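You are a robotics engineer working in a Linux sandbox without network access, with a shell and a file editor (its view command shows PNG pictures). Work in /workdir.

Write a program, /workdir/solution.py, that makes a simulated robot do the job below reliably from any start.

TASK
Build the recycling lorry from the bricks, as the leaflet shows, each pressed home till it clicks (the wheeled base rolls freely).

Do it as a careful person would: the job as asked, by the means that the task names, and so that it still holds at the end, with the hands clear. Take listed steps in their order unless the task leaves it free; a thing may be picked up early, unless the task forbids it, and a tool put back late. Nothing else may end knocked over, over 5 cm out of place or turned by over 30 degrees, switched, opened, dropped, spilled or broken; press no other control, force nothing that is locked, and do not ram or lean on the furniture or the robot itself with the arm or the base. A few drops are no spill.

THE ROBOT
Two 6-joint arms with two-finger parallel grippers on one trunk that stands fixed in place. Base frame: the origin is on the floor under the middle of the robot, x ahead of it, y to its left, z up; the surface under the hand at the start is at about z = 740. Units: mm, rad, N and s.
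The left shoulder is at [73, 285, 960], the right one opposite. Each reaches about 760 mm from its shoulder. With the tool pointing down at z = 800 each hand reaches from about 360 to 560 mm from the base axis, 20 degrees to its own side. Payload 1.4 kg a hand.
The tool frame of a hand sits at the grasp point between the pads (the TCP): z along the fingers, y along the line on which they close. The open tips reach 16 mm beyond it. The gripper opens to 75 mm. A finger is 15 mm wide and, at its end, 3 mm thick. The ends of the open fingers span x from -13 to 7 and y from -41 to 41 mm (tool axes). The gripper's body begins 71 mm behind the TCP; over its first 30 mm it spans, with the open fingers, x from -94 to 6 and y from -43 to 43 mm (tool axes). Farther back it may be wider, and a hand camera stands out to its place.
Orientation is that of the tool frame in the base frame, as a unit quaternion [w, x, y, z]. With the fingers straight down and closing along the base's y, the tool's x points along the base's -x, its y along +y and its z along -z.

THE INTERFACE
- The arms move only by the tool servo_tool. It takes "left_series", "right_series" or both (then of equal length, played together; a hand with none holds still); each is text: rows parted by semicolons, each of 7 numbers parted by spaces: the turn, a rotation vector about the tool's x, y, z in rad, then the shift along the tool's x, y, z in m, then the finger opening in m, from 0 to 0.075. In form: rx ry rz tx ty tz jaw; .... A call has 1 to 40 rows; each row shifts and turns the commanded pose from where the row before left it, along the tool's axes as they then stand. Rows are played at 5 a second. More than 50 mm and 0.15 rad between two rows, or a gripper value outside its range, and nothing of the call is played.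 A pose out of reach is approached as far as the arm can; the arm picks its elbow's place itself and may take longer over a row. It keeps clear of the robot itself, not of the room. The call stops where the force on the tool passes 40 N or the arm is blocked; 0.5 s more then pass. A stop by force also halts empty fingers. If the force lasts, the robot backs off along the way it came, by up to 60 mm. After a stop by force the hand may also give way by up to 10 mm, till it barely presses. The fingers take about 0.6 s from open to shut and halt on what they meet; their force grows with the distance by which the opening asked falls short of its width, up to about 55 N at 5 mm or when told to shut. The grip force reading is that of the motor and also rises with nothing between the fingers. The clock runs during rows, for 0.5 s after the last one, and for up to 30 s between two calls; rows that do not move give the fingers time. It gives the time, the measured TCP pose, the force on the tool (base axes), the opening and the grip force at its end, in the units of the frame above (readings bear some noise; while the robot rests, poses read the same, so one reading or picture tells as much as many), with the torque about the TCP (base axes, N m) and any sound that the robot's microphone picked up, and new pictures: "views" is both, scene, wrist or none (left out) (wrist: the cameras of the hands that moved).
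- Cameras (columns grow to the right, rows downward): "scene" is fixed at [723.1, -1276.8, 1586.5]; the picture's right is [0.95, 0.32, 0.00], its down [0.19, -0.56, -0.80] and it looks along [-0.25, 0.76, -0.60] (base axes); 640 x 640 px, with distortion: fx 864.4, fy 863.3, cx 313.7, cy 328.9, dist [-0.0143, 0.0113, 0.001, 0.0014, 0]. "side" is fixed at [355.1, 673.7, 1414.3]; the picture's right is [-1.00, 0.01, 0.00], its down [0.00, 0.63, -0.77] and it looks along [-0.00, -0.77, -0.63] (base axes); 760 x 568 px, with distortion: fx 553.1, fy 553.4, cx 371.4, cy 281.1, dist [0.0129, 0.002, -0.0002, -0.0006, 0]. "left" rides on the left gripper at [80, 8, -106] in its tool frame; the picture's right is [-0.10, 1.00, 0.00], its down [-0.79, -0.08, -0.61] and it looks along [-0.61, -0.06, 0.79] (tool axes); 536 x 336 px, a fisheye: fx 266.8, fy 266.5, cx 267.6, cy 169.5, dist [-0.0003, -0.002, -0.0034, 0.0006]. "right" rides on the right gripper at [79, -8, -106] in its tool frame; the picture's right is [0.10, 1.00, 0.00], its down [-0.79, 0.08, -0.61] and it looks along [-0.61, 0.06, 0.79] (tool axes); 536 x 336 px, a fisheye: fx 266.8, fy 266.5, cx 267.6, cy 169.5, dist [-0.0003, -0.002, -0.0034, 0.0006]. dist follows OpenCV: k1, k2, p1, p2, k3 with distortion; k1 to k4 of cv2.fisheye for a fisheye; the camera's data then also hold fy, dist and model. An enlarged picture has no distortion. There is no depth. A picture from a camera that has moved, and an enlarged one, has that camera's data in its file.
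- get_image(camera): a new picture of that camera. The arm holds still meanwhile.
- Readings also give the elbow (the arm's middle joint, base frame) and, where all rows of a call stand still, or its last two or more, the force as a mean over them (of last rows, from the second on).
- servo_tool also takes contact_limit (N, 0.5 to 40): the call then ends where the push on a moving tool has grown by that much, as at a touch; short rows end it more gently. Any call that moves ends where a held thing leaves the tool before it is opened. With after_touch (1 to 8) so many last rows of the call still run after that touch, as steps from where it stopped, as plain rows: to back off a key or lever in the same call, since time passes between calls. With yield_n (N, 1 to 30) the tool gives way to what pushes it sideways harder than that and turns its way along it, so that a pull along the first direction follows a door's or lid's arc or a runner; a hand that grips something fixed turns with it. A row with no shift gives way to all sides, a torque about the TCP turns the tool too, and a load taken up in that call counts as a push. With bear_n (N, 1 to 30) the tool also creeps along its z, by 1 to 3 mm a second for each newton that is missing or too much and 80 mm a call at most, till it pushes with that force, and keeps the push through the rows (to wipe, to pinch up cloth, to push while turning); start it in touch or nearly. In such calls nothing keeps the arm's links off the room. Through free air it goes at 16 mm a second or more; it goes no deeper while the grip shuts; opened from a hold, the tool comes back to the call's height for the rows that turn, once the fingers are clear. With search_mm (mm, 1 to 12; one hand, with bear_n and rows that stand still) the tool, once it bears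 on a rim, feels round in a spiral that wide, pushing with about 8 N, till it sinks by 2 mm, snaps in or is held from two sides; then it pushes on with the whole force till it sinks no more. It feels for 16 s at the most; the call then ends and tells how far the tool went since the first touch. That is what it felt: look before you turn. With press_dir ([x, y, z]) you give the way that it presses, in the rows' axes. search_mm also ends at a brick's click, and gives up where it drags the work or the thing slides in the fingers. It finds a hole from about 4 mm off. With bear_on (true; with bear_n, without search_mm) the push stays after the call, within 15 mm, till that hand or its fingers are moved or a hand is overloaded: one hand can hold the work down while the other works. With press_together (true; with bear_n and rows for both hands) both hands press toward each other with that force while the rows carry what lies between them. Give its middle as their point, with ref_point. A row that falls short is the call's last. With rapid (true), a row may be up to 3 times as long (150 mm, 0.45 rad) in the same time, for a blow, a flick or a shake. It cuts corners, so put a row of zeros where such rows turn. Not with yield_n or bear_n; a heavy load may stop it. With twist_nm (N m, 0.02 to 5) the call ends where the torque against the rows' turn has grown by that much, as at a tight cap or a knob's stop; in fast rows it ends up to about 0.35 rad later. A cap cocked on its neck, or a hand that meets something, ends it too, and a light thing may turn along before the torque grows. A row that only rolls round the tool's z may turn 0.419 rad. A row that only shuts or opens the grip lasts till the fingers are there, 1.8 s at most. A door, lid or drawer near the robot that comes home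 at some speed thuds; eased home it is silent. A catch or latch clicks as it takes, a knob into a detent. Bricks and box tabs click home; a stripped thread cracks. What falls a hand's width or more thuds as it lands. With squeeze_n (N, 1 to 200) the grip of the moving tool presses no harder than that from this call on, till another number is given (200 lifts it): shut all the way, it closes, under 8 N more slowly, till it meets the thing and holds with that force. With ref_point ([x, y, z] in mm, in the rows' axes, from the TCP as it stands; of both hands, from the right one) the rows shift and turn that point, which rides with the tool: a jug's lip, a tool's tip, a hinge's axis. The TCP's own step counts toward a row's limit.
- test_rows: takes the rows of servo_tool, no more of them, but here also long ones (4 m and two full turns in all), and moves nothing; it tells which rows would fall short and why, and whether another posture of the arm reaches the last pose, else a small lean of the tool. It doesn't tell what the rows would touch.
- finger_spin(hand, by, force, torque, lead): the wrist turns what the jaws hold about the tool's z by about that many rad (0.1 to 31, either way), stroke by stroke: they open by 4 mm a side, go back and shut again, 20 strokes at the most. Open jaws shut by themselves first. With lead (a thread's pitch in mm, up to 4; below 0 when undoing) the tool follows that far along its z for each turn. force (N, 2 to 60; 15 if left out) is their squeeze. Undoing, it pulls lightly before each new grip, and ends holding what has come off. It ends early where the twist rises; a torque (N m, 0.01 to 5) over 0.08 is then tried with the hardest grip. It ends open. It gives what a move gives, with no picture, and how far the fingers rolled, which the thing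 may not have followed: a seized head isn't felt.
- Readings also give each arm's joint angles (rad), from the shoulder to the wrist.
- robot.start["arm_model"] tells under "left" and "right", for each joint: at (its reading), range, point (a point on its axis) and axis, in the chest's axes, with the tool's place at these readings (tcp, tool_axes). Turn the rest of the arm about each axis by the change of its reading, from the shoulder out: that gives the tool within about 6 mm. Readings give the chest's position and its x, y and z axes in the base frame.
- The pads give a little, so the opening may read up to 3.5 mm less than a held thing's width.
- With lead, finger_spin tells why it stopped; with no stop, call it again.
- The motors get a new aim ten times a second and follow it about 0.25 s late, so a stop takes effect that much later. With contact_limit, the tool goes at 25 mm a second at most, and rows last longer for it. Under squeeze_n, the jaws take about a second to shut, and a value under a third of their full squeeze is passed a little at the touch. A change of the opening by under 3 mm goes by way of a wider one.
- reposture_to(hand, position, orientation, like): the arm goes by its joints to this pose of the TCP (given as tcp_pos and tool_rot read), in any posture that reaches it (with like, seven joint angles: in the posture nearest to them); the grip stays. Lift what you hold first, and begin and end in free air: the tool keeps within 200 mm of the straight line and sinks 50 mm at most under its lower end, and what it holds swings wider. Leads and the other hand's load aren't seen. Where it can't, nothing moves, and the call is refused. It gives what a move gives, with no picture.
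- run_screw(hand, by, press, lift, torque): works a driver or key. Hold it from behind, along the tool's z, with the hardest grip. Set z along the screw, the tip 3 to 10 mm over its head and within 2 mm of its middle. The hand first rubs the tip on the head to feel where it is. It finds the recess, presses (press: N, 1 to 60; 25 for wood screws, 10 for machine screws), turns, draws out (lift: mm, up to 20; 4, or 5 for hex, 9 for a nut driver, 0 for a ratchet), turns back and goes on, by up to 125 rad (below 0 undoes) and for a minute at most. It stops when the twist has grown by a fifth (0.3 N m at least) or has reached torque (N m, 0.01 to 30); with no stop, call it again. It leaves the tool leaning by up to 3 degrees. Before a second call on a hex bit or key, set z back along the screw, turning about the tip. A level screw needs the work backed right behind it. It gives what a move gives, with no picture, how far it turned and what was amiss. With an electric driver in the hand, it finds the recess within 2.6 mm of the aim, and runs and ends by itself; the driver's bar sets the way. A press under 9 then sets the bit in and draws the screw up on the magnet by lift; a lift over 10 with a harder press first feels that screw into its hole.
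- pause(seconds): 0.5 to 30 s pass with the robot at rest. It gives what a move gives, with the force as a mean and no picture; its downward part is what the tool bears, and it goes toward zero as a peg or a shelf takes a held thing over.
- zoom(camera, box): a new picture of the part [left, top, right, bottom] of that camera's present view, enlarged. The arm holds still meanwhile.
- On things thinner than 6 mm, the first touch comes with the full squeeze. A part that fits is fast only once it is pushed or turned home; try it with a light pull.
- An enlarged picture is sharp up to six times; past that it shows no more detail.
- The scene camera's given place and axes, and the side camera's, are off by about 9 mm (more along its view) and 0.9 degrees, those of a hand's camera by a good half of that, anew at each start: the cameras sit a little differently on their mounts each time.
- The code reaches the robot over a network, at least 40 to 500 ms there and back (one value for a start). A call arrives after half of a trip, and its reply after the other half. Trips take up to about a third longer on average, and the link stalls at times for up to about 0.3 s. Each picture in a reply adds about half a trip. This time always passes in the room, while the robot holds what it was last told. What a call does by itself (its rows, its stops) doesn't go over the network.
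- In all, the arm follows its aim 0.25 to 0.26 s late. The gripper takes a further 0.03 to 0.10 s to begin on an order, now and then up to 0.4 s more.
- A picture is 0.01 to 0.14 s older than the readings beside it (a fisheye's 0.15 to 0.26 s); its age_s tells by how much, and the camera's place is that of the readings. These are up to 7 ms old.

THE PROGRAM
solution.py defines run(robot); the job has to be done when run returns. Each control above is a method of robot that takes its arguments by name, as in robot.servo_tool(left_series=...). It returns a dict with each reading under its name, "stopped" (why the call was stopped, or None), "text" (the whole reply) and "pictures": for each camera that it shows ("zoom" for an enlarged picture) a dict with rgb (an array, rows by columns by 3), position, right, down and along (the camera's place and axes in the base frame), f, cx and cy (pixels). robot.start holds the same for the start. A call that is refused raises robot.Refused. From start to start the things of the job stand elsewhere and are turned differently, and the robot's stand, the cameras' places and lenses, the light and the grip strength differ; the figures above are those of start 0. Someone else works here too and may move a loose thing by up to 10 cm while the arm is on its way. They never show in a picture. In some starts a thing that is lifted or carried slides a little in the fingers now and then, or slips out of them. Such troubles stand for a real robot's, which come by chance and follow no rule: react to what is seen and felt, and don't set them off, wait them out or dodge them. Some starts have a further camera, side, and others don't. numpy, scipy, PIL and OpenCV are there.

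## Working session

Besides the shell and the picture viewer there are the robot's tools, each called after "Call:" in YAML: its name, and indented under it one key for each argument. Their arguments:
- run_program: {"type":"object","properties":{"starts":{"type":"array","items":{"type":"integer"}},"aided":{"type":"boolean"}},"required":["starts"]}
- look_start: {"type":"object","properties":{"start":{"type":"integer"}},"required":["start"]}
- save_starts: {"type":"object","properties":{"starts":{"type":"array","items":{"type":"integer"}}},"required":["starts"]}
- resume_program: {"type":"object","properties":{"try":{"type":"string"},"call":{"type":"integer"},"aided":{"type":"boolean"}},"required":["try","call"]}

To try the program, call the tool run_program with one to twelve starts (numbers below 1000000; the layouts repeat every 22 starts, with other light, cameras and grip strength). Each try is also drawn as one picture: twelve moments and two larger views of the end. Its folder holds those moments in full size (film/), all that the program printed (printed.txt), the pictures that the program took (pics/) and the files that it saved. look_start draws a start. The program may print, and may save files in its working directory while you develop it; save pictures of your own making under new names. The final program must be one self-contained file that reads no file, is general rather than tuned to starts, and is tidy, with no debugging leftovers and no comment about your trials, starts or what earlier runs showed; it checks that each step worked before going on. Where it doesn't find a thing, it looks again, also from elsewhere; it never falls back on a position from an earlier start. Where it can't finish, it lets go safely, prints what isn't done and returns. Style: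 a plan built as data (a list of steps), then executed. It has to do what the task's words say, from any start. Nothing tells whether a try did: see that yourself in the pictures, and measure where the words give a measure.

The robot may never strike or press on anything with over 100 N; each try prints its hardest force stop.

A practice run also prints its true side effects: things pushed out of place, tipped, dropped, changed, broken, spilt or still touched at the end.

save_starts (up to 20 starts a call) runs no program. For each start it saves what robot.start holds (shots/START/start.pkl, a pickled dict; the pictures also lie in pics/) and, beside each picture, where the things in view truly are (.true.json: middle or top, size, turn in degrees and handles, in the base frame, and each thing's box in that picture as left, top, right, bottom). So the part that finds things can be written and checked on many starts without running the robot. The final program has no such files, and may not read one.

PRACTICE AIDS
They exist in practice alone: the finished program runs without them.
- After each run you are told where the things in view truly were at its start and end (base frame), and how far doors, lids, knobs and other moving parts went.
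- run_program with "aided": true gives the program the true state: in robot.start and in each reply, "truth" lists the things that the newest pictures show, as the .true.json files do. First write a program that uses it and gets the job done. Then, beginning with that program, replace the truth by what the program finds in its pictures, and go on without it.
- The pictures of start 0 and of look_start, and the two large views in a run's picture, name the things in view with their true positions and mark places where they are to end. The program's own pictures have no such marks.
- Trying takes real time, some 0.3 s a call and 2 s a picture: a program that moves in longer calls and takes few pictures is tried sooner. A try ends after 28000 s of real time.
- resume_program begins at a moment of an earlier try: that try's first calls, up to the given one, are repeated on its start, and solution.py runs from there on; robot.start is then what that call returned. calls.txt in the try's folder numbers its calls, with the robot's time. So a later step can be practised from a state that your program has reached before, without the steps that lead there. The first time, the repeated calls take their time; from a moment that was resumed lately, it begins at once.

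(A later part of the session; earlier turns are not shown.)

```bash
cd /workdir; cat src/h_world.py src/g_identify.py
```

```text
# ------------------------------------------------------------------ the things and where they lie

ERROR_SPREAD = np.r_[8, 5, 5, 0.01, 0.025, 0.012, [0.02] * 6, [0.002] * 6, [0.005] * 3]


class Thing:
    """A part or the base, with the sightings of it since it last moved."""

    def __init__(self, shape, frame):
        self.shape, self.frame, self.body = shape, frame, SHAPES[shape]
        self.sightings, self.weight = [], 0.0
        self.misfits = np.where(np.isin(NAMES, PALETTES[shape]), 0.0, np.inf)  # of each colour
        self.seat = None  # its pose on the base, once it has been let go there
        self.load = []  # for the base: the parts on it
        self.tried = []  # the poses of the tool, in its own frame, at which a grip has failed
        self.mishaps = 0  # how often it has been taken to the lorry in vain from where it lies
        self.lost = False

    def __str__(self):
        return f'the {self.colour} {self.shape}'

    @property
    def middle(self):
        return middle_of(self.shape, self.frame)

    @property
    def corners(self):
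        return apply(self.frame, CORNERS * SIZES[self.shape])

    @property
    def upright(self):
        return self.frame[2, 2] > 0.8

    @property
    def colour(self):
        return NAMES[self.misfits.argmin()]

    @property
    def doubtful(self):
        """Whether another colour would explain the pictures nearly as well."""
        return np.diff(np.sort(self.misfits)[:2])[0] < 3

    def tops(self):
        """For the base: the topmost part in each of its places."""
        return list({part.seat[0, 3] // (2 * PITCH): part for part in self.load}.values())

    def resting(self):
        """A frame under its middle whose z is the thing's most upward axis, and its sizes in that."""
        up = self.frame[2, :3]
        z = np.eye(3)[abs(up).argmax()] * np.sign(up[abs(up).argmax()])
        y = Z if z[1] else Y
        axes = np.c_[np.cross(y, z), y, z]
        size = abs(axes.T) @ SIZES[self.shape]
        return pose(self.middle, self.frame[:3, :3] @ axes) @ pose(-Z * size[2] / 2), size

    def boxes(self):
        """Upright boxes that hold it."""
        frame, size = self.resting()
        yaw, studs = yaw_of(frame), STUD_HEIGHT * (self.shape != 'tile')
        grow = abs(frame[:2, 2] @ frame[:2, :2]) * size[2] / 2 + studs * (not self.upright) * X[:2]
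        boxes = [(*self.middle[:2], yaw, *(size[:2] / 2 + grow), self.corners[:, 2].max() + studs * self.upright)]
        if self.shape == 'base':
            for end in (-1, 1):
                x, y, top = apply(frame, [end * 80, 0, BASE_DECK])
                boxes.append((x, y, yaw, 18, TRACK / 2, top))
        for part in self.load:
            boxes += Thing(part.shape, self.frame @ part.seat).boxes()
        return boxes

    def like(self, frame):
        """Of the two ways round that look the same, the one nearer to this thing's pose."""
        flipped = self.shape != 'slope' and frame[:3, 1] @ self.frame[:3, 1] < 0
        return frame @ HALF_TURN if flipped else frame

    def sighted(self, view, seen):
        camera = view.arm.camera_of(view)
        seen = inverse(camera) @ self.like(camera @ seen)
        ray = seen[:3, :3].T @ unit(seen[:3, 3])
        vague = length(seen[:3, 3]) / 300 * (1.6 if self.shape in ('tile', 'bar') else 1.0)
        weight = np.eye(6) / (0.007 + 0.007 * vague) ** 2
        weight[:3, :3] = np.linalg.inv(np.eye(3) * 1.4 ** 2 + np.outer(ray, ray) * (1.5 * vague ** 2) ** 2)
        self.sightings.append((view.arm, view.angles, view.strain, seen, weight))


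def error_slopes(arm, angles, strain, frame):
    """How a pose that the camera sees shifts and turns, along its own axes, with each error."""
    tool, points, axes = arm.chain.links(angles + arm.errors[6:12] + arm.errors[12:18] * strain)
    base = arm.base
    tool, points, axes = base @ tool, apply(base, points), axes @ base[:3, :3].T
    points = np.r_[[arm.chain.foot] * 3, points, points, [apply(tool, TIP)] * 3]
    axes = np.r_[np.eye(3), axes, axes * strain[:, None], tool[:3, :3].T]
    twists = np.r_[np.eye(3, 6), np.c_[np.cross(axes, frame[:3, 3] - points), axes]]
    return np.r_[frame[:3, :3].T @ twists[:, :3].T, frame[:3, :3].T @ twists[:, 3:].T]


def calibrate(arms, things, doubts):
    """Sets the arms' errors and the things' poses so that all sightings agree.

    Most things lie flat on the board; doubts say, round by round, how far off they may seem."""
    columns = {arm: slice(21 * k, 21 * k + 21) for k, arm in enumerate(arms)}
    for doubt in doubts:
        normal = np.diag(np.tile(1 / ERROR_SPREAD ** 2, len(arms)))
        push = -normal @ np.concatenate([arm.errors for arm in arms])
        blocks = []
        for thing in things:
            own, cross, pull = np.eye(6) * 1e-6, np.zeros((len(push), 6)), np.zeros(6)
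            for arm, angles, strain, seen, weight in thing.sightings:
                frame = arm.tool_at(angles, strain) @ arm.eye @ seen
                miss, slopes = difference(thing.frame, frame), error_slopes(arm, angles, strain, frame)
                weight = weight / (1 + miss @ weight @ miss / (12 * doubt ** 2))
                normal[columns[arm], columns[arm]] += slopes.T @ weight @ slopes
                push[columns[arm]] -= slopes.T @ weight @ miss
                cross[columns[arm]] -= slopes.T @ weight
                own += weight
                pull += weight @ miss
            up = thing.frame[2, :3]
            if up[2] > 0.9 and thing.sightings:
                miss = np.array([thing.frame[2, 3] - BOARD, -up[1], up[0]])
                spread = np.array([1.3, 0.012, 0.012]) * doubt
                stiffness = 9 / spread ** 2 / (1 + ((miss / spread) ** 2).sum() / 3) ** 2
                own[2:5, 2:5] += np.diag(stiffness)
                pull[2:5] += stiffness * miss * [-1, 1, 1]
            own = np.linalg.inv(own)
            normal -= cross @ own @ cross.T
            push -= cross @ own @ pull
            blocks.append((own, cross, pull))
        step = np.linalg.solve(normal, push)
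        for arm in arms:
            arm.errors = arm.errors + step[columns[arm]]
        for thing, (own, cross, pull) in zip(things, blocks):
            thing.frame = nudged(thing.frame, own @ (pull - cross.T @ step))


class World:
    """What is known of the things, and of the board with its green mat."""

    def __init__(self, arms):
        self.arms = arms
        self.things, self.former, self.overviews = [], [], []
        self.mat = None  # a box
        self.near, self.far = 200.0, 460.0  # the mat's ends along x; cautious till it is seen

    @property
    def base(self):
        return max((t for t in self.things if t.shape == 'base'), key=lambda t: t.weight, default=None)

    def calibrate(self, doubts=(1,)):
        calibrate(self.arms, [thing for thing in self.things + self.former if thing.sightings], doubts)

    def moved(self, thing, frame):
        """Keeps a thing's old sightings for the calibration, and puts it elsewhere."""
        if len(thing.sightings) > 1:
            self.former.append(Thing(thing.shape, thing.frame))
            self.former[-1].sightings = thing.sightings
        thing.frame, thing.sightings, thing.tried = frame, [], []

    def join(self, part):
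        """Makes a part one with the lorry."""
        self.base.load.append(part)
        self.base.body = self.base.body.topped(part.body.moved(part.seat))
        self.things.remove(part)

    def add(self, view, shape, seen, weight, misfits):
        """Takes in a sighting, as of a known thing if one like it lies there."""
        frame = view.arm.camera_of(view) @ seen
        gate = 20 if view.arm.errors.any() else 45
        alike = [t for t in self.things if t.shape == shape and length(t.frame[:3, 3] - frame[:3, 3]) < gate
                 and length(difference(t.frame, t.like(frame))[3:]) < 0.17]
        thing = min(alike, key=lambda t: length(t.frame[:3, 3] - frame[:3, 3]), default=None)
        if thing is None:
            thing = Thing(shape, frame)
            self.things.append(thing)
        thing.sighted(view, seen)
        thing.misfits += misfits
        thing.weight += weight

    def likely(self):
        """The things that lie on the ground, without those that overlap a better founded one."""
        kept = []
        for thing in sorted(self.things, key=lambda t: (t is not self.base, -t.weight)):
            place = np.r_[thing.middle[:2], TABLE]
            if (TABLE - 7 < thing.corners[:, 2].min() < BOARD + 6 and place[0] < self.far + 25
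                    and all(box_gap(place, other.boxes()[0]) > 3 for other in kept)
                    and (thing.shape != 'base' or thing is self.base)):
                kept.append(thing)
        return kept

    def find_mat(self):
        """Finds the mat as the dull green patch in all overviews."""
        green = seen = 0
        for overview in self.overviews:
            rgb, valid = overview.from_above(*AREA, BOARD, 1)
            red, middle, blue = (rgb + 1.0).transpose(2, 0, 1)
            excess = 1 - (red + blue) / (2 * middle)
            green += valid & (excess > 0.09) & (excess < 0.4) & (abs(red - blue) < 0.35 * middle) & (middle > 45)
            seen += valid
        mask = cv2.morphologyEx((green > 0.45 * seen).astype(np.uint8), cv2.MORPH_OPEN, np.ones((5, 5)))
        count, labels, stats, _ = cv2.connectedComponentsWithStats(mask)
        large = [k for k in range(1, count) if stats[k, cv2.CC_STAT_AREA] > 150]
        if large:
            cells = np.argwhere(np.isin(labels, large))[:, ::-1] * 4 + AREA[0] + 1.5
            (x, y), size, yaw = cv2.minAreaRect(cells.astype(np.float32))
            size = size if abs(wrap(yaw, 180)) < 45 else size[::-1]
            self.mat = (x, y, wrap(yaw, 90) * DEG, size[0] / 2, size[1] / 2, BOARD)
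            self.near, self.far = cells[:, 0].min(), max(cells[:, 0].max(), 460.0)

    # ---- room to move

    def on_mat(self, points):
        """How far inside the mat's edge points lie, seen from above."""
        return -side_gap(points, self.mat)

    def sunk(self, points):
        """How deep points lie in the table or the board, whose edge is known to some mm only."""
        x, y, yaw, half_x, half_y, top = self.mat
        board = (x - 14 * np.cos(yaw), y - 14 * np.sin(yaw), yaw, half_x + 18, half_y + 4, top)
        inward = np.minimum(0.35 * (8 - side_gap(points, board)), 3.8)
        return np.maximum(TABLE - points[..., 2], np.minimum(BOARD - points[..., 2], inward))

    def beyond(self, points):
        """How far points reach toward the leaflet, which leans back behind the board."""
        return points[..., 0] - (self.far + 25 + 0.5 * (points[..., 2] - TABLE))

    def obstacles(self, without=()):
        """The boxes of the things, and that of the bins which stand left of the robot."""
        bins = (self.near - 350, 740, 0, 300, 300, 910)
        return [bins] + [box for thing in self.things if thing not in without for box in thing.boxes()]

    def gap(self, points, without=()):
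        """For each set of points (the last axis but one) its least distance from anything, up to 40 mm."""
        gap = np.minimum(-0.9 * self.beyond(points), 40)
        for box in self.obstacles(without):
            close = (points[..., 2] < box[5] + 40) & (abs(points[..., 1] - box[1]) < max(box[3:5]) * 1.5 + 40)
            gap[close] = np.minimum(gap[close], box_gap(points[close], box))
        return gap.min(axis=-1)

    def hidden(self, thing, eyes):
        """For places of a camera: whether the plinth or another thing hides the top of this one."""
        top = np.r_[thing.middle[:2], thing.corners[:, 2].max()]
        rays = np.linspace(top, eyes, 24, axis=-2)
        return np.minimum(self.gap(rays, [thing]), box_gap(rays, PLINTH).min(axis=-1)) < 0

    def lift(self, points, without=(), margin=28.0):
        """For each set of points how far it must rise to pass over everything near it."""
        floor = np.full(points.shape[:-1], BOARD)
        for box in [PLINTH] + self.obstacles(without):
            floor = np.where(side_gap(points, box) < 25, np.maximum(floor, box[5]), floor)
        return np.maximum(floor + margin - points[..., 2], 0).max(axis=-1)


# ------------------------------------------------------------------ telling what a thing is

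HALF_TURN = flat(0, 0, 0, np.pi)
UPRIGHT, ON_SIDE = [np.zeros(3)], [Y * np.pi / 2, -Y * np.pi / 2]
STANCES = {'brick': UPRIGHT, 'plate': UPRIGHT, 'tile': UPRIGHT, 'base': UPRIGHT,
           'slope': [np.zeros(3), Z * np.pi], 'bar': UPRIGHT + ON_SIDE}
ANY_WAY = STANCES['slope'] + ON_SIDE + [X * np.pi / 2, -X * np.pi / 2, Y * np.pi]
FALLEN = {'base': UPRIGHT, 'tile': UPRIGHT + ON_SIDE}  # those that are not sought any way up
COLOURS = {'green': (18, 110, 48), 'red': (178, 24, 14), 'yellow': (205, 142, 12),
           'blue': (12, 62, 135), 'light blue': (105, 152, 188), 'white': (215, 208, 195),
           'black': (10, 9, 9), 'purple': (90, 42, 125), 'brown': (95, 54, 22),
           'orange': (228, 110, 24), 'grey': (158, 154, 154), 'dark grey': (75, 73, 73)}
NAMES = list(COLOURS)
PALETTES = {'brick': NAMES[:9], 'plate': ['white'], 'tile': ['grey'], 'slope': ['orange'],
            'bar': ['orange'], 'base': ['dark grey']}
SPARE_COLOURS = ('purple', 'brown')


def evidence(view, body, frame):
    """How much more of a body's outline the picture bears out than chance would."""
    return float((view.support(body, frame)[1] - 0.33).sum())


def shapes_for(view, place):
    """The shapes that the colour at a hint allows."""
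    pixel = view.project(apply(inverse(view.arm.camera_of(view)), place))
    patch = cv2.getRectSubPix(view.rgb, (61, 61), tuple(np.clip(pixel, 0, view.size).tolist()))
    red, green, blue = patch.reshape(-1, 3).T + 4.0
    shapes = ['brick']
    if np.mean((blue < 0.6 * red) & (green > 0.25 * red) & (green < 0.75 * red) & (red > 60)) > 0.2:
        shapes += ['slope', 'bar']
    if np.mean((patch.min(axis=2) > 0.65 * patch.max(axis=2)).ravel() & (green > 45)) > 0.4:
        shapes += ['tile', 'plate']
    return shapes


def identify(view, place, yaw, stances, ground):
    """The evidence, score, shape and pose (camera frame) of the best explanation for a hint."""
    camera = view.arm.camera_of(view)
    eye, fits = camera[:3, 3], []
    for shape, stance in ((shape, stance) for shape in stances for stance in stances[shape]):
        body, size, guesses = SHAPES[shape], np.array(SIZES[shape]), []
        height = abs(turn(stance)[2]) @ size
        top = eye + (place - eye) * (ground - 2 + height - eye[2]) / (place[2] - eye[2])
        for heading in [yaw] if shape == 'base' else [yaw, yaw + np.pi / 2]:
            for spin, tilt in ((0, 0 * X), (1, 0 * X), (-1, 0 * X), (0, X), (0, -X), (0, Y), (0, -Y)):
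                wobble = np.arctan2(8 if tilt.any() else 4, size.max() / 2 + 4)
                axes = turn(Z * (heading + spin * wobble)) @ turn(tilt * wobble) @ turn(stance)
                guess = inverse(camera) @ pose(top - Z * height / 2, axes) @ pose(-Z * size[2] / 2)
                guesses += view.slide(body, guess, 15, 2)
        guesses.sort(key=lambda guess: -guess[0])
        for _, frame in guesses[:4 if len(stances[shape]) == 1 else 2]:
            frame, score = view.fit(body, frame, 2.5)
            if 0.45 < score < 0.75:
                frame, score = view.fit(body, frame, 1.5)
            fits.append((evidence(view, body, frame), score, shape, frame))
            if score > 0.78:
                break
    return max(fits, key=lambda fit: fit[0], default=(0.0, 0.0, None, None))


def unlikeness(seen, shaded=False):
    """How badly each colour, lit more or less brightly and with some gloss, explains a seen one."""
    light, spread, gloss, grain = (0.55, 0.3, 14, 0.07) if shaded else (1.0, 0.18, 25, 0.045)
    noise, costs = 5 + grain * seen.max(), []
    for reference in light * np.array(list(COLOURS.values())):
        slopes = np.r_[np.c_[reference, np.ones(3)] / noise, np.diag([1 / spread, 1 / gloss])]
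        misses = np.r_[(seen - reference) / noise, 0, 0 if shaded else 0.3]
        misses -= slopes @ np.linalg.lstsq(slopes, misses, rcond=None)[0]
        costs.append(misses @ misses)
    return np.array(costs)


def face_points(shape, axis, sign):
    """Points spread over the inner part of one of a part's faces."""
    shares = np.insert(list(itertools.product(np.linspace(-0.33, 0.33, 7), repeat=2)),
                       axis, 0.5 * np.sign(sign), axis=1)
    return (shares + Z / 2) * SIZES[shape]


def colour_costs(view, shape, frame):
    """The unlikeness of each colour on a part's upward face and, if one shows well, on a side."""
    up, eye = (view.arm.camera_of(view) @ frame)[2, :3], unit(inverse(frame)[:3, 3])
    top = abs(up).argmax()
    side = (abs(eye) * (np.arange(3) != top)).argmax()
    faces = [(top, up[top])] + [(side, eye[side])] * int(abs(eye[side]) > 0.3)
    seen = [(view.colour(apply(frame, face_points(shape, *face))), face[0] == side) for face in faces]
    return np.reshape([unlikeness(*face) for face in seen if face[0] is not None], (-1, len(NAMES)))


def livery(view, base, frame):
    """How well the colours on top of the lorry bear out its pose, on the scale of evidence()."""
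    merit = 0.0
    for part in base.tops():
        points = apply(part.seat, face_points(part.shape, 2, 1))
        points = points[~base.body.hides(points, inverse(frame)[:3, 3])]
        seen = view.colour(apply(frame, points), 20)
        if seen is not None:
            merit += 25 * (2.5 - np.log1p(unlikeness(seen)[NAMES.index(part.colour)]))
    return merit


def best_slot(view, base, frame, margin=0.0):
    """Studs repeat, so a fit of the base may be some studs out: tries the places beside it."""
    shifts = (0 * X, X, -X, Y, -Y) + (2 * X, -2 * X) * bool(base.load)
    for _ in range(4):
        fits = [view.fit(base.body, frame @ pose(shift * PITCH), 1.0)[0] for shift in shifts]
        weights = np.array([evidence(view, base.body, fit) + livery(view, base, fit) for fit in fits])
        if margin: note('    slots', (weights - weights[0]).round(), round(weights[0]))  #DBG
        weights[0] += margin
        frame = fits[weights.argmax()]
        if weights.argmax() == 0:
            break
    return frame, view.score(base.body, frame)
```

```bash
cd /workdir; cat src/i_plan.py; sed -n 1,60p src/e_arm.py
```

```text
# ------------------------------------------------------------------ choosing grips, spots and ways

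HOVER = 45.0  # how far above its grip the hand stops to look
LEANS = (-35, -24, -12, 0, 12, 24, 35, 45, 52, 58, 64, 70)  # degrees from a part's own upright


def awkwardness(world, arm, tools, opening, without=(), limit=10.0):
    """For each pose of the tool a cost: for joints near their ends and for things near the hand."""
    angles, room = arm.solve(tools)
    clearance = arm.clearance(angles)
    cost = (np.maximum(0.3 - room, 0) / 0.15) ** 2 + (np.maximum(16 - clearance, 0) / 7) ** 2
    cost[(room < 0.04) | (clearance < -2) | (cost > limit)] = np.inf
    possible, hand = np.flatnonzero(np.isfinite(cost)), hand_points(opening)
    for batch in np.array_split(possible, len(possible) // 200 + 1):
        points = carried(tools[batch], hand)
        gap = world.gap(points, without)
        sunk = world.sunk(points - np.outer(8 * (hand[:, 2] < -45), Z)).max(axis=1)
        cost[batch] += (np.maximum(5 - gap, 0) / 2.5) ** 2 + np.maximum(sunk - 0.8, 0) ** 2
    return cost


def grip(size, quarter=0, lean=12 * DEG, roll=0.0, along=0.0):
    """The tool's pose for holding a box of this size, and the width that lies between the fingers."""
    width, height = size[1 - quarter % 2], size[2]
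    tip = 0.0 if height < 10 else min(5.0, height - 13) if height < 30 else height - 13
    tip = max(tip - 0.5 * width * abs(np.sin(roll)), (0.5 * width + 8) * abs(np.sin(roll)))
    along += 0.7 * (lean - 16 * DEG) * min(height - tip, 14)
    tool = hand_pose([along, 0, tip + 3.7 * abs(np.sin(lean))], 0, lean, roll)
    return flat(0, 0, 0, quarter * np.pi / 2) @ tool, width


class Grip:
    """One way to take hold of a thing; `tool` is in the thing's own frame."""

    def __init__(self, arm, tool, width, opening, cost):
        self.arm, self.tool, self.width, self.opening, self.cost = arm, tool, width, opening, cost


def same_spots(tool, other):
    """Whether two poses of the tool put the fingertips down at much the same spots."""
    return abs(tool[:3, 1] @ other[:3, 1]) > 0.9 and length(apply(tool, TIP) - apply(other, TIP)) < 6


def grips(world, arm, thing, building):
    """The ways in which an arm can take a thing, the best first; fewer will do for building."""
    frame, size = thing.resting()
    if building:
        choices = itertools.product((0, 2), (12, 4, 20, 26), (0,), (0,))
    elif thing.shape == 'base':
        choices = itertools.product((0, 2), (0, 12, 25, 35, 45), (0, -8, 8, -16, 16, -24, 24), (0, -45, 45))
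    else:
        choices = itertools.product(range(4), LEANS, (0, -10, 10, -18, 18), (0, -7, 7))
    tools, widths, costs = [], [], []
    for quarter, lean, roll, along in choices:
        tool, width = grip(size, quarter, lean * DEG, roll * DEG, along)
        if abs(along) < size[quarter % 2] / 2 - 6 and (width + 8) * np.sin(abs(roll) * DEG) < size[2] - 5:
            tools.append(tool)
            widths.append(width)
            failures = sum(same_spots(frame @ tool, thing.frame @ old) for old in thing.tried)
            costs.append(((lean - 12) / (12 if building else 35)) ** 2 + abs(roll) / 6
                         + 0.5 * (along != 0) + 2 * failures)
    tools, widths, found = frame @ np.array(tools), np.array(widths), []
    eyes = (tools @ arm.eye)[:, :3, 3]
    costs = costs + 3.0 * world.hidden(thing, eyes + Z * HOVER) + 0.7 * world.hidden(thing, eyes)
    for width, (slack, price) in itertools.product(set(widths), ((16, 0.0), (9, 0.5))):
        chosen = np.flatnonzero(widths == width)
        total = awkwardness(world, arm, tools[chosen], width + slack, [thing]) + np.take(costs, chosen) + price
        found += [Grip(arm, inverse(thing.frame) @ tools[k], width, width + slack, cost)
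                  for k, cost in zip(chosen, total) if cost < 25]
    return sorted(found, key=lambda found: found.cost)


def varied(options):
    """The grips without those that are much like a better one."""
    kept = []
    for option in options:
        if all(np.trace(option.tool[:3, :3].T @ other.tool[:3, :3]) < 1 + 2 * np.cos(11 * DEG)
               or length(option.tool[:3, 3] - other.tool[:3, 3]) > 12 for other in kept):
            kept.append(option)
    return kept[:50]


def spots(world, shape, without, spacing, yaws):
    """Level poses on the mat, and the room that a thing of this shape has about it at each."""
    half = np.array([96, TRACK / 2] if shape == 'base' else [20, 20])
    outline = np.array([(x, y, 5) for x in np.linspace(-half[0], half[0], 3 + int(half[0]) // 12)
                        for y in (-half[1], 0, half[1])])
    frames = np.array([flat(x, y, BOARD, yaw) for x in np.arange(world.near, world.far, spacing)
                       for y in np.arange(-600, 200, spacing) if np.hypot(x - 60, abs(y) - 300) < 600
                       for yaw in yaws])
    frames = frames[world.on_mat(carried(frames, outline)).min(axis=1) > 8]
    batches = np.array_split(frames, len(frames) // 1000 + 1)
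    return frames, np.concatenate([world.gap(carried(batch, outline), without) for batch in batches])


def berth_box(frame):
    return (*frame[:2, 3], yaw_of(frame), SIZES['base'][0] / 2, TRACK / 2, BOARD)


def stages(world, builder, thing, berth):
    """Poses at which a part may be put down for the builder to take, with their costs, the best first."""
    frames, room = spots(world, thing.shape, [thing], 18, [0.0])
    room = np.minimum(room, side_gap(frames[:, :3, 3], berth_box(berth)) - 35)
    reach = length(frames[:, :2, 3] - builder.chain.foot[:2])
    keep = (room > 12) & (reach < 570)
    turns = np.array([flat(0, 0, 0, yaw) for yaw in np.arange(12) * np.pi / 6])
    frames = (frames[keep, None] @ turns).reshape(-1, 4, 4)
    room, reach = np.repeat(room[keep], 12), np.repeat(reach[keep], 12)
    direct = np.min([awkwardness(world, builder, frames @ grip(SIZES[thing.shape], quarter)[0], 64, [thing], 3)
                     for quarter in (0, 2)], axis=0)
    cost = np.minimum(direct, 4 + np.maximum(reach - 450, 0) / 40) + ((40 - room) / 20) ** 2
    order = np.argsort(cost)
    return frames[order], cost[order]


def berths(world, builder):
    """Poses at which the lorry may be built, with their costs, the best first."""
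    base = world.base
    spares = [t for t in world.things if t.colour in SPARE_COLOURS]
    frames, room = spots(world, 'base', [base], 15, np.arange(-6, 7) * 8 * DEG + np.pi / 2)
    if tilt_of(base.frame) < 1.5 * DEG and world.on_mat(base.corners).min() > 12:
        here = flat(*base.frame[:2, 3], BOARD, yaw_of(base.frame))
        frames, room = np.r_[[here], frames], np.r_[40, room]
        room[0] = 40 + 1e-3
    spoke = frames[:, :2, 3] - builder.chain.foot[:2]
    skew = np.arcsin(np.clip((unit(spoke) * frames[:, :2, 0]).sum(axis=1), -1, 1))
    cost = (((length(spoke) - 365) / 50) ** 2 + (skew / 0.3) ** 2 + (spoke[:, 1] / 200) ** 2
            + (np.maximum(40 - room, 0) / 25) ** 2 + 2.0 * (room < 15) - 1.5 * (room > 40))
    for spare in spares:
        local = abs((spare.middle - frames[:, :3, 3])[:, None] @ frames[:, :3, :2])[:, 0]
        cost[(local < [96 + 45, TRACK / 2 + 45]).all(axis=1)] = np.inf
    order = np.argsort(cost)[:300]
    frames, cost = frames[order], cost[order]
    tools = np.array([flat(x, 0, z) @ grip(SIZES['brick'], quarter)[0]
                      for x in (-80, 80) for z in (32, 140) for quarter in (0, 2)])
    room = builder.solve((frames[:, None] @ tools).reshape(-1, 4, 4))[1].reshape(len(frames), -1)
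    cost = cost + (np.maximum(0.25 - room, 0) ** 2).mean(axis=1) / 0.1 ** 2
    order = np.argsort(cost)
    return frames[order], cost[order]


def releases(world, arm, thing, held, opening, targets, costs):
    """The best way to put a held thing down at one of the targets: cost, tool and target.

    It may be let go with a slant, from which it settles; one that lies on its head goes on its side."""
    size, corners = SIZES[thing.shape], CORNERS * SIZES[thing.shape]
    stance = np.eye(4)
    if held[2, 2] > 0.6:
        stance = pose(Z * size[0] / 2, turn(Y * np.pi / 2 * np.sign(held[2, 0]))) @ pose(-Z * size[2] / 2)
    closing, best = (stance @ inverse(held))[:3, 1], (np.inf, None, None)
    for slant in (0,) if thing.shape == 'base' else (0, -9, 9, -18, 18, -26, 26):
        frame = pose(axes=turn(closing * slant * DEG)) @ stance
        tips = apply(frame @ inverse(held), hand_points(arm.opening)[:8])
        frame = shifted(frame, -Z * min(apply(frame, corners)[:, 2].min(), tips[:, 2].min()))
        tools = targets @ frame @ inverse(held)
        room = arm.solve(tools)[1]
        total = costs + (slant / 12) ** 2 + (np.maximum(0.3 - room, 0) / 0.15) ** 2
        chosen = np.argsort(np.where(room > 0.04, total, np.inf))[:40]
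        total = costs[chosen] + (slant / 12) ** 2 + awkwardness(world, arm, tools[chosen], opening, [thing])
        if len(chosen) and total.min() < best[0]:
            k = chosen[total.argmin()]
            best = (total.min(), tools[k], targets[k] @ stance)
    return best


def way(world, arm, goal, load=None, without=()):
    """Joint aims from the arm's aim to a goal, passing over all things and short of the leaflet."""
    points = hand_points(max(arm.opening, 60)) if load is None else np.r_[hand_points(60), load]
    tools = np.array(arm.swing(arm.aimed, goal))
    if length(goal[:2, 3] - arm.aimed[:2, 3]) < 15 and len(tools) < 3:
        return list(arm.solve(tools[1:])[0])
    lift = world.lift(carried(tools, points), without)
    lift = np.array([(lift - 5 * np.maximum(abs(np.arange(len(lift)) - k) - 1, 0)).max() for k in range(len(lift))])
    tools[:, 2, 3] += lift
    tools[1:-1, 0, 3] -= np.maximum(world.beyond(carried(tools, points)).max(axis=1) + 10, 0)[1:-1]
    aims = list(arm.solve(tools)[0])
    return aims[:1] * (2 * (lift[0] > 3)) + aims[1:] + aims[-1:] * int(lift[-1] > 3) + [arm.solve(goal)[0]]


# ------------------------------------------------------------------ an arm, its hand and its camera

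STIFFNESS = np.array([80, 80, 80, 10, 10, 10]) * 1e3  # N mm per rad of each joint
DEAD_BAND = np.array([11, 18, -18, 14, 10, 12]) / 1e3  # rad in which friction holds each joint
TIP = np.array([3.0, 0.0, 16.0])  # the point between the fingertips, in the tool's frame
WIDE = 75.0
DOWN = np.diag([-1.0, 1.0, -1.0])
PLINTH = (0, 0, 0, 150, 449, 851)  # the box on which the trunk stands
PLINTH_BODY = prism([(-150, 0), (150, 0), (150, 851), (-150, 851)], 898, spacing=500)
HAND_BALLS = np.array([(-18, 30, -53, 49), (-18, -30, -53, 49), (-93, 51, -53, 20),
                       (-93, -51, -53, 20), (77, 0, -135, 37)])  # x, y, z and radius


class Trouble(Exception):
    """A step did not work out."""


class Link:
    """Calls the robot, and keeps count of the parts that it has heard click home."""

    def __init__(self, robot):
        self.robot, self.start = robot, robot.start
        self.clicks = 0  # less the pops of parts that came loose again

    def call(self, tool, **arguments):
        try:
            reply = getattr(self.robot, tool)(**arguments)
        except self.robot.Refused as refusal:
            raise Trouble(f'{tool} was refused: {refusal}') from refusal
        if notes(reply['text']) and (tool == 'servo_tool' or 'heard' in reply['text']): note('    robot:', notes(reply['text']))  #DBG
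        heard = ' '.join(re.findall('heard: .*', reply['text']))
        self.clicks += heard.count('click') - heard.count('pop')
        return reply


def hand_pose(tip, yaw=0.0, lean=0.0, roll=0.0):
    """The tool with its fingertips at a place, heading along yaw and leaning out that way."""
    axes = turn(Z * yaw) @ turn(X * roll) @ turn(-Y * lean) @ DOWN
    return pose(np.asarray(tip) - axes @ TIP, axes)


def hand_points(opening):
    """Points on the fingers, the gripper's body and the camera, in the tool's frame."""
    points = []
    for z, thickness in ((16, 3), (7, 4.5), (-2, 6), (-12, 8), (-25, 11), (-38, 14)):
        for x in np.linspace(z - 17, 6.5, 2 + (16 - z) // 16):
            points += [(x, side * (opening / 2 + out), z) for side in (-1, 1) for out in (0, thickness)]
    points += itertools.product((-94, -60, -27, 6), (-43, -15, 15, 43), (-52,))
    points += itertools.product((-94, 6), (-60, 60), (-100,))
    points += itertools.product((73, 87, 101), (-22, 0, 22), (-107, -135))
    return np.array(points, float)


def finger_screens(opening):
    """The fingers and the gripper's body as solids in the tool's frame, to mask them in pictures."""
    solids = [[(1, 0, 0, -6.5), (0, 0, 1, -16), (-1, 0, 1, -17), (0, 0, -1, -75),
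               (0, -side, 0, opening / 2), (0, side, 0.22, -opening / 2 - 6.5)] for side in (-1, 1)]
    solids.append([(1, 0, 0, -8), (0, 0, 1, 66), (0, 1, 0, -65), (0, -1, 0, -65),
```

```bash
cd /workdir; sed -n 60,290p src/e_arm.py; cat src/c_view.py
```

```text
    solids.append([(1, 0, 0, -8), (0, 0, 1, 66), (0, 1, 0, -65), (0, -1, 0, -65),
                   (-1, 0, 0, -95), (0, 0, -1, -100)])
    solids = [planes / length(planes[:, :3])[:, None] for planes in np.array(solids, float)]
    return Body(np.zeros((0, 4, 3)), solids, np.zeros((0, 3)))


def camera_pose(picture):
    axes = np.c_[picture['right'], picture['down'], picture['along']]
    return pose(picture['position'], Rotation.from_matrix(axes).as_matrix())


class Arm:
    """Moves one arm in true poses; `errors` tells how they differ from its readings."""

    def __init__(self, link, side):
        self.link, self.side, start = link, side, link.start
        self.chain = Chain(start['arm_model'][side], np.array(start['chest position']))
        self.sign = np.sign(self.chain.foot[1])
        self.errors = np.zeros(21)  # the mount's shift and turn, joint offsets, play, camera's turn
        self.sight = np.zeros(3)  # how far the camera sits from its given place
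        self.jaw, self.trims = WIDE, 0
        self.command = self._reading(start)
        self._take(start)
        self.lens = start['pictures'][side]
        self.mount = inverse(self.command) @ camera_pose(self.lens)
        self._map_sight()

    def _reading(self, reply):
        w, x, y, z = reply[self.side + '_tool_rot']
        return pose(reply[self.side + '_tcp_pos'], Rotation.from_quat([x, y, z, w]).as_matrix())

    def _take(self, reply):
        self.reading = self._reading(reply)
        self.angles, self.aim = self.chain.solve(np.array([self.reading, self.command]))[0]
        self.strain = np.tanh((self.aim - self.angles) / 0.003)
        self.opening = reply[self.side + '_opening']
        self.force = np.array(reply[self.side + '_contact_force'])  #DBG

    # ---- true poses and joint readings

    @property
    def base(self):
        foot = pose(self.chain.foot)
        return nudged(foot, self.errors[:6]) @ inverse(foot)

    @property
    def eye(self):
        """The camera's pose in the tool's frame."""
        return pose(TIP, turn(self.errors[18:])) @ pose(self.sight - TIP) @ self.mount

    @property
    def tool(self):
        return self.tool_at(self.angles, self.strain)

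    @property
    def camera(self):
        return self.tool @ self.eye

    @property
    def aimed(self):
        return self.tool_at(self.aim)

    def tool_at(self, angles, strain=0.0):
        return self.base @ self.chain.links(angles + self.errors[6:12] + self.errors[12:18] * strain)[0]

    def solve(self, tools):
        angles, room = self.chain.solve(inverse(self.base) @ tools)
        return angles - self.errors[6:12], room

    def clearance(self, angles):
        """For each set of joint angles how far the hand stays from the robot's plinth."""
        middles = carried(self.chain.tools(angles), HAND_BALLS[:, :3])
        return (box_gap(middles, PLINTH) - HAND_BALLS[:, 3]).min(axis=1)

    # ---- moving

    def _rows(self, aims, command):
        """The rows that lead through the joint aims, and the commanded pose after each."""
        rows, commands = [], []
        for angles in aims:
            goal = self.chain.links(np.clip(angles, *(self.chain.limits + [0.01, -0.01]).T))[0]
            step = difference(command, goal)
            for left in range(int(max(length(step[:3]) / 48, length(step[3:]) / 0.145)) + 1, 0, -1):
                step = difference(command, goal) / left
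                step = np.r_[step[:3].round(1), step[3:].round(4)]
                command = nudged(command, step)
                rows.append(' '.join(f'{v:.4f}' for v in (*step[3:], *step[:3] / 1e3, self.jaw / 1e3)))
                commands.append(command)
        return rows, commands

    def play(self, aims, jaw=None):
        """Plays joint aims, one a row."""
        self.jaw = self.jaw if jaw is None else float(np.clip(jaw, 0, WIDE))
        rows, commands = self._rows(aims, self.command)
        for first in range(0, len(rows), 40):
            reply = self.link.call('servo_tool', **{self.side + '_series': ';'.join(rows[first:first + 40])})
            self.command = commands[:first + 40][-1]
            self._take(reply)
            halted = reply['stopped'] or ('out of reach' in reply['text'] and 'out of reach')
            if halted or length(self.reading[:3, 3] - self.command[:3, 3]) > 28:
                note('    reset', sd(difference(self.command, self.reading)))  #DBG
                self.command, self.trims = self.reading, 0
                self._take(reply)
                raise Trouble(f'the {self.side} arm stopped: {halted or "it is far off its aim"}')

    def allows(self, aims):
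        """Whether the robot can take these joint aims without meeting itself."""
        command, rows = self.command, []
        for angles in aims:
            goal = self.chain.links(angles)[0]
            step, command = difference(command, goal), goal
            rows.append(' '.join(f'{v:.5f}' for v in (*step[3:], *step[:3] / 1e3, self.jaw / 1e3)))
        return 'fall short' not in self.link.call('test_rows', **{self.side + '_series': ';'.join(rows)})['text']

    def swing(self, start, end):
        """Poses along the way between two poses on which all joints turn evenly."""
        first, last = self.solve(np.array([start, end]))[0]
        count = int(max(np.abs(last - first) / [0.09, 0.11, 0.11, 0.13, 0.13, 0.13])) + 1
        return [self.tool_at(first + (last - first) * k / count) for k in range(count + 1)]

    def swaying(self, tools, swings):
        """Joint aims along a path that swing about it, by so many dead bands in each row.

        The swings keep the joints slipping, so that their friction leaves no offset."""
        path = self.solve(np.array(tools))[0]
        aims = path + np.outer(swings * (-1) ** np.arange(len(path)), DEAD_BAND)
        cramped = self.clearance(aims) < np.minimum(self.clearance(path), 7)
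        return list(np.where(cramped[:, None], path, aims))

    def easing(self, tool, drop=0.0):
        """Joint aims that sink onto a pose and then swing about it less and less."""
        heights = drop * np.linspace(1, 0, 1 + int(np.ceil(drop / 8)))[1:] ** 1.5
        swings = np.r_[np.full(len(heights), 1.3), np.linspace(1.4, 0, 14)]
        return self.swaying([shifted(tool, Z * z) for z in (*heights, *[0] * 14)], swings)

    def landing(self, tool, drop):
        """Joint aims that sink, swinging less and less, till the fingertips bear on what is at a pose."""
        heights = np.r_[np.arange(drop - 8, 9, -8), np.linspace(7, 3, 20)]
        swings = np.minimum(np.linspace(0.07 * len(heights), 0, len(heights)), 1.4)
        aims = self.swaying([shifted(tool, Z * z) for z in heights], swings)
        return aims + [self.pushing(self.solve(tool)[0], -Z * 3.5, apply(tool, TIP))] * 2

    def trim(self):
        """After easing in free air: takes up what lies between the command and the readings."""
        offset = difference(self.command, self.reading)
        self.trims = self.trims + 1 if length(offset[:3]) < 5 else 0
        note('    trim', sd(offset))  #DBG
        self.command = nudged(self.command, offset * np.clip(1 / (self.trims + 0.5), 0.1, 1))
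        self.aim = self.chain.solve(self.command)[0]

    def pushing(self, angles, force, place):
        """The aim at which the arm, held at these angles, puts this force on that place."""
        jacobian = self.chain.jacobian(angles + self.errors[6:12], apply(inverse(self.base), place))
        return angles + jacobian[:3].T @ force / STIFFNESS

    # ---- looking

    def pixel(self, points):
        """Where points in the camera's frame lie in its whole fisheye picture."""
        off_axis = np.arctan2(length(points[..., :2]), points[..., 2])[..., None]
        off_axis = off_axis * np.polyval([*self.lens['dist'][::-1], 1], off_axis ** 2)
        focal = [self.lens['f'], self.lens['fy']]
        return off_axis * unit(points[..., :2]) * focal + [self.lens['cx'], self.lens['cy']]

    def _map_sight(self):
        """Notes for every fourth pixel how far (rad) it is from the open hand or the picture's rim."""
        rows, columns = np.indices(np.array(self.lens['rgb'].shape[:2]) // 4) * 4 + 2
        spokes = (np.dstack([columns, rows]).reshape(-1, 2) - [self.lens['cx'], self.lens['cy']]) / self.lens['f']
        rays = np.c_[unit(spokes) * np.sin(length(spokes))[:, None], np.cos(length(spokes))]
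        free = ~finger_screens(WIDE).hides(apply(self.eye, 400 * rays), self.eye[:3, 3], 2.0)
        free = (free & (rays[:, 2] > 0.5)).reshape(rows.shape).astype(np.uint8)
        self._sight_map = cv2.distanceTransform(np.pad(free, 1), cv2.DIST_L2, 5) * 4 / self.lens['f']

    def sees(self, points):
        """For points in the camera's frame: the radius (mm) about each that the open hand leaves in view."""
        cells = np.clip(self.pixel(points) // 4 + 1, 0, np.array(self._sight_map.shape[::-1]) - 1).astype(int)
        return self._sight_map[cells[..., 1], cells[..., 0]] * length(points)

    def look(self, place, radius):
        """An enlarged picture of a ball about a true place."""
        point = apply(inverse(self.camera), place)
        size = np.array(self.lens['rgb'].shape[1::-1])
        half = round(min(self.lens['f'] * np.arctan2(radius, length(point)), size[1] / 2))
        middle = np.clip(self.pixel(point), half, size - half).round()
        box = [int(v) for v in (*(middle - half), *(middle + half))]
        picture = self.link.call('zoom', camera=self.side, box=box)['pictures']['zoom']
        view = View(picture)
        view.arm, view.strain = self, self.strain
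        view.angles = self.chain.solve(camera_pose(picture) @ inverse(self.mount))[0]
        view.screens.append((finger_screens(self.opening).moved(inverse(self.eye)), 1.5))
        return view

    def camera_of(self, view):
        return self.tool_at(view.angles, view.strain) @ self.eye

    def look_at_tips(self):
        return self.look(apply(self.tool, TIP), 55)

    def fit_tips(self, views):
        """Sets the camera's place from the open fingertips, which are dark in every view."""
        greys = [cv2.GaussianBlur(view.rgb.max(axis=2).astype(np.float32), (0, 0), 1) for view in views]
        grey = np.max([grey / np.percentile(grey, 70) for grey in greys], axis=0)
        _, labels, stats, _ = cv2.connectedComponentsWithStats((grey < 0.55).astype(np.uint8))
        dark = np.argwhere((labels > 0) & (stats[labels, cv2.CC_STAT_AREA] > 3000))[:, ::-1]
        view, tool, rays = views[0], inverse(self.eye), []
        for side in (-1, 1):
            tip = np.array([6.0, side * (self.opening / 2 + 1.2), 16.0])
            expected = view.project(apply(tool, tip))
            onward = unit(expected - view.project(apply(tool, tip - [6, 0, 8])))
            pixels = dark[length(dark - expected) < 110]
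            if not len(pixels):
                return False
            ahead = pixels @ onward
            end = pixels[ahead > ahead.max() - 5].mean(axis=0)
            rays.append(view.rays(end + onward * (ahead.max() - end @ onward)))
        span = tool[:3, 1] * (self.opening + 2.4)
        ends = np.linalg.lstsq(np.c_[-rays[0], rays[1]], span, rcond=None)[0][:, None] * rays
        sight = self.sight + [6, 0, 16] - apply(self.eye, ends.mean(axis=0))
        if length(ends[1] - ends[0] - span) > 2.0 or length(sight) > 20:
            return False
        self.sight = sight
        self._map_sight()
        return True


# ------------------------------------------------------------------ fitting a shape to a picture

def edge_field(rgb, blur, valid=None):
    """Per pixel: the edge's direction as a doubled angle, and its strength over the grain."""
    smooth = cv2.GaussianBlur(np.sqrt(rgb.astype(np.float32) + 4) * 20, (0, 0), blur)
    gx, gy = (cv2.Scharr(smooth, cv2.CV_32F, k, 1 - k) for k in (1, 0))
    xx, yy, xy = ((a * b) @ np.ones(3, np.float32) for a, b in ((gx, gx), (gy, gy), (gx, gy)))
    sample = (xx + yy)[::4, ::4]
    if valid is not None and valid[::4, ::4].any():
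        sample = sample[valid[::4, ::4]]
    grain = np.percentile(sample, 35) + 300 / blur ** 2
    return np.dstack([xx - yy, 2 * xy, xx + yy]) / np.float32(grain)


class View:
    """An enlarged picture of a hand camera. All poses here are in the camera's frame."""

    def __init__(self, picture):
        self.rgb = np.ascontiguousarray(picture['rgb'])
        self.focal = float(picture['f'])
        self.centre = np.array([picture['cx'], picture['cy']], float) - 0.5
        self.size = np.array(self.rgb.shape[1::-1])
        self.screens = []  # bodies that may stand before what is looked at
        self._fields = {}

    def project(self, points):
        return self.centre + self.focal * points[..., :2] / np.maximum(points[..., 2:], 1.0)

    def rays(self, pixels):
        pixels = np.asarray(pixels, float)
        return np.concatenate([(pixels - self.centre) / self.focal,
                               np.ones(pixels.shape[:-1] + (1,))], axis=-1)

    def field(self, blur):
        if blur not in self._fields:
            self._fields[blur] = edge_field(self.rgb, blur)
        return self._fields[blur]

    def coarse(self, shrink):
        """The directions of the edges in a picture that is so many times smaller."""
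        if ('coarse', shrink) not in self._fields:
            field = self.field(1.0 if shrink < 3 else 2.0)
            field = cv2.GaussianBlur(field[..., :2] / (field[..., 2:] + 25), (0, 0), 0.6 * shrink)
            self._fields['coarse', shrink] = np.ascontiguousarray(field[::shrink, ::shrink])
        return self._fields['coarse', shrink]

    def outline(self, body, frame):
        """The body's visible edge points, their pixels and the edges' normals in the picture."""
        points = apply(frame, body.edges[:, 0])
        pixels = self.project(points)
        inside = ((pixels > 4) & (pixels < self.size - 5)).all(axis=1) & (points[:, 2] > 20)
        edges = body.visible(body.edges[inside], inverse(frame)[:3, 3])
        for screen, margin in self.screens:
            edges = edges[~screen.hides(apply(frame, edges[:, 0]), np.zeros(3), margin)]
        return (edges, *self.trace(edges, frame))

    def colour(self, points, least=1):
        """The colour at those of the points that are in view, if there are so many."""
        pixels = self.project(points).round().astype(int)
        shown = ((pixels >= 0) & (pixels < self.size)).all(axis=1)
        for screen, margin in self.screens:
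            shown &= ~screen.hides(points, np.zeros(3), margin)
        if shown.sum() < least:
            return None
        return np.median(self.rgb[pixels[shown, 1], pixels[shown, 0]], axis=0)

    def trace(self, edges, frame):
        pixels = self.project(apply(frame, edges[:, 0]))
        along = unit(self.project(apply(frame, edges[:, 0] + 0.1 * edges[:, 1])) - pixels)
        return pixels, along[:, ::-1] * [1, -1]

    def across(self, pixels, normals, offsets, blur):
        """Edge strength along each normal, counting only edges that run the model's way."""
        spots = (pixels[:, None] + offsets[:, None] * normals[:, None]).astype(np.float32)
        found = cv2.remap(self.field(blur), spots, None, cv2.INTER_LINEAR)
        doubled = np.c_[normals[:, 0] ** 2 - normals[:, 1] ** 2, 2 * normals.prod(axis=1)]
        agreement = (found[..., :2] * doubled[:, None]).sum(axis=2) / (found[..., 2] + 1e-6)
        return np.sqrt(found[..., 2]) * np.clip(agreement, 0, 1) ** 2

    def matches(self, pixels, normals, reach, blur):
        """For each point the offset to the best edge near it, and how clear that edge is."""
        step = max(0.7, blur * 0.7)
        offsets = np.arange(-np.ceil(2 * reach / step) - 1, np.ceil(2 * reach / step) + 2) * step
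        strength = self.across(pixels, normals, offsets, blur)
        left, middle, right = strength[:, :-2], strength[:, 1:-1], strength[:, 2:]
        clear = np.where((middle > left) & (middle >= right), middle ** 2 / (middle ** 2 + 16), 0)
        best = (clear * np.sqrt(middle) * np.exp(-0.5 * (offsets[1:-1] / reach) ** 2)).argmax(axis=1)
        rows = np.arange(len(best))
        left, middle, right = left[rows, best], middle[rows, best], right[rows, best]
        fine = np.clip((right - left) / (2 * (2 * middle - left - right) + 1e-6), -0.5, 0.5)
        return offsets[best + 1] + fine * step, clear[rows, best]

    def fit(self, body, frame, reach=2.0, prior=None):
        """Moves the body till its edges lie on the picture's; reach is the first error in mm.

        A prior is a pose with the spread of its six steps. Returns the pose and its score."""
        scale = self.focal / frame[2, 3]
        finest = max(1.2, 0.22 * scale)
        reach = max(reach * scale, finest)
        stages = np.geomspace(reach, finest, 2 + int(2.2 * np.log(reach / finest)))
        for reach in (*stages, finest):
            edges, pixels, normals = self.outline(body, frame)
            if len(edges) < 20:
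                return frame, 0.0
            offsets, clear = self.matches(pixels, normals, reach, 1.0 if reach < 6 else 2.0)
            targets = pixels + offsets[:, None] * normals
            for _ in range(3):
                points = apply(frame, edges[:, 0])
                misses = ((targets - self.project(points)) * normals).sum(axis=1)
                pull = np.c_[normals, -(normals * points[:, :2]).sum(axis=1) / points[:, 2]]
                pull = (pull * self.focal / points[:, 2:]) @ frame[:3, :3]
                slopes = np.c_[pull, np.cross(edges[:, 0], pull)]
                weights = clear / (1 + (2 * misses / reach) ** 2) ** 2 / reach ** 2
                normal = (slopes.T * weights) @ slopes + np.diag([0.05] * 3 + [30.0] * 3)
                push = (slopes.T * weights) @ misses
                if prior is not None:
                    stiffness = 1 / np.square(prior[1])
                    normal += np.diag(stiffness)
                    push += stiffness * difference(frame, prior[0])
                frame = nudged(frame, np.linalg.solve(normal, push))
        return frame, self.score(body, frame)

    def support(self, body, frame):
        """The visible edge points, and for each how well the picture bears it out (0 to 1)."""
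        edges, pixels, normals = self.outline(body, frame)
        if len(edges) < 20:
            return edges, np.zeros(len(edges))
        reach = max(1.2, 0.22 * self.focal / frame[2, 3])
        offsets, clear = self.matches(pixels, normals, reach, 1.0)
        return edges, clear * np.exp(-0.5 * (offsets / reach) ** 2)

    def score(self, body, frame):
        borne = self.support(body, frame)[1]
        return float(borne.sum() / max(len(borne), 40))

    def slide(self, body, frame, radius, keep=3):
        """The best places for the body within a radius (mm), shifted square to the line of sight."""
        scale = self.focal / frame[2, 3]
        _, pixels, normals = self.outline(body, frame)
        if len(pixels) < 20:
            return []
        shrink = int(np.clip(round(scale * 0.7), 1, 6))
        span = int(radius * scale / shrink) + 1
        cells = np.round(pixels / shrink).astype(int)
        low = cells.min(axis=0)
        pattern = np.zeros((*(cells.max(axis=0) - low + 1)[::-1], 2), np.float32)
        doubled = np.c_[normals[:, 0] ** 2 - normals[:, 1] ** 2, 2 * normals.prod(axis=1)]
        np.add.at(pattern, tuple((cells - low).T[::-1]), doubled / len(cells))
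        padded = cv2.copyMakeBorder(self.coarse(shrink), span, span + 1, span, span + 1, 0)
        window = padded[low[1]:low[1] + pattern.shape[0] + 2 * span,
                        low[0]:low[0] + pattern.shape[1] + 2 * span]
        scores = cv2.matchTemplate(window, pattern, cv2.TM_CCORR)
        rows, columns = np.nonzero(scores == cv2.dilate(scores, np.ones((5, 5))))
        places = []
        for k in np.argsort(-scores[rows, columns])[:keep]:
            offset = (np.array([columns[k], rows[k], span]) - span) * shrink / scale
            places.append((scores[rows[k], columns[k]], shifted(frame, offset)))
        return places

    def find(self, body, guesses, radius, reach=2.0, prior=None, tries=4):
        """The best fit of the body near any of the guessed poses, and its score."""
        places = [place for guess in guesses for place in self.slide(body, guess, radius)]
        places.sort(key=lambda place: -place[0])
        fits = [self.fit(body, frame, reach, prior) for _, frame in places[:tries]]
        return max(fits, key=lambda fit: fit[1], default=(guesses[0], 0.0))

    def scan(self, body, frame, spans):
        """Tries a long body at shifts along its own axes and turns about its z, up to the spans.

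        Gives the merit and the pose of each of the best few."""
        edges, pixels, normals = self.outline(body, frame)
        if len(edges) < 20:
            return []
        depths = apply(frame, edges[:, 0])[:, 2]
        chosen = np.searchsorted(np.cumsum(depths ** -2), np.linspace(0, (depths ** -2).sum(), 352)[1:-1])
        points, normals = edges[chosen, 0], normals[chosen]
        doubled = np.c_[normals[:, 0] ** 2 - normals[:, 1] ** 2, 2 * normals.prod(axis=1)]
        counts = np.ceil(np.divide(spans, (1.0, 1.2, 1.6, 1.6 * DEG))).astype(int)
        ranges = [np.linspace(-span, span, 2 * count + 1) for span, count in zip(spans, counts)]
        shifts = np.array(list(itertools.product(*ranges[:3]))) @ frame[:3, :3].T
        shrink = int(np.clip(round(0.7 * self.focal / depths[chosen].mean()), 1, 6))
        pivot, found = pose(points.mean(axis=0)), []
        for yaw in ranges[3]:
            turned = frame @ pivot @ flat(0, 0, 0, yaw) @ inverse(pivot)
            spots = self.project(np.float32(apply(turned, points)) + np.float32(shifts)[:, None]) / shrink
            merits = cv2.remap(self.coarse(shrink), np.float32(spots), None, cv2.INTER_LINEAR)
            merits = merits.reshape(len(shifts), -1) @ np.float32(doubled).ravel() / len(points)
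            for _ in range(2):
                best = merits.argmax()
                found.append((merits[best], shifted(turned, shifts[best])))
                merits[abs((shifts - shifts[best]) @ frame[:3, 0]) < 1.9] = -1
        return sorted(found, key=lambda place: -place[0])

    def track(self, body, frame, spans):
        """The best fit of a long body within the spans of a guess, and its score."""
        best = (frame, 0.0)
        for _, start in self.scan(body, frame, spans)[:4]:
            best = max(best, self.fit(body, start, 1.2), key=lambda fit: fit[1])
            if best[1] > 0.76:
                break
        return best
```

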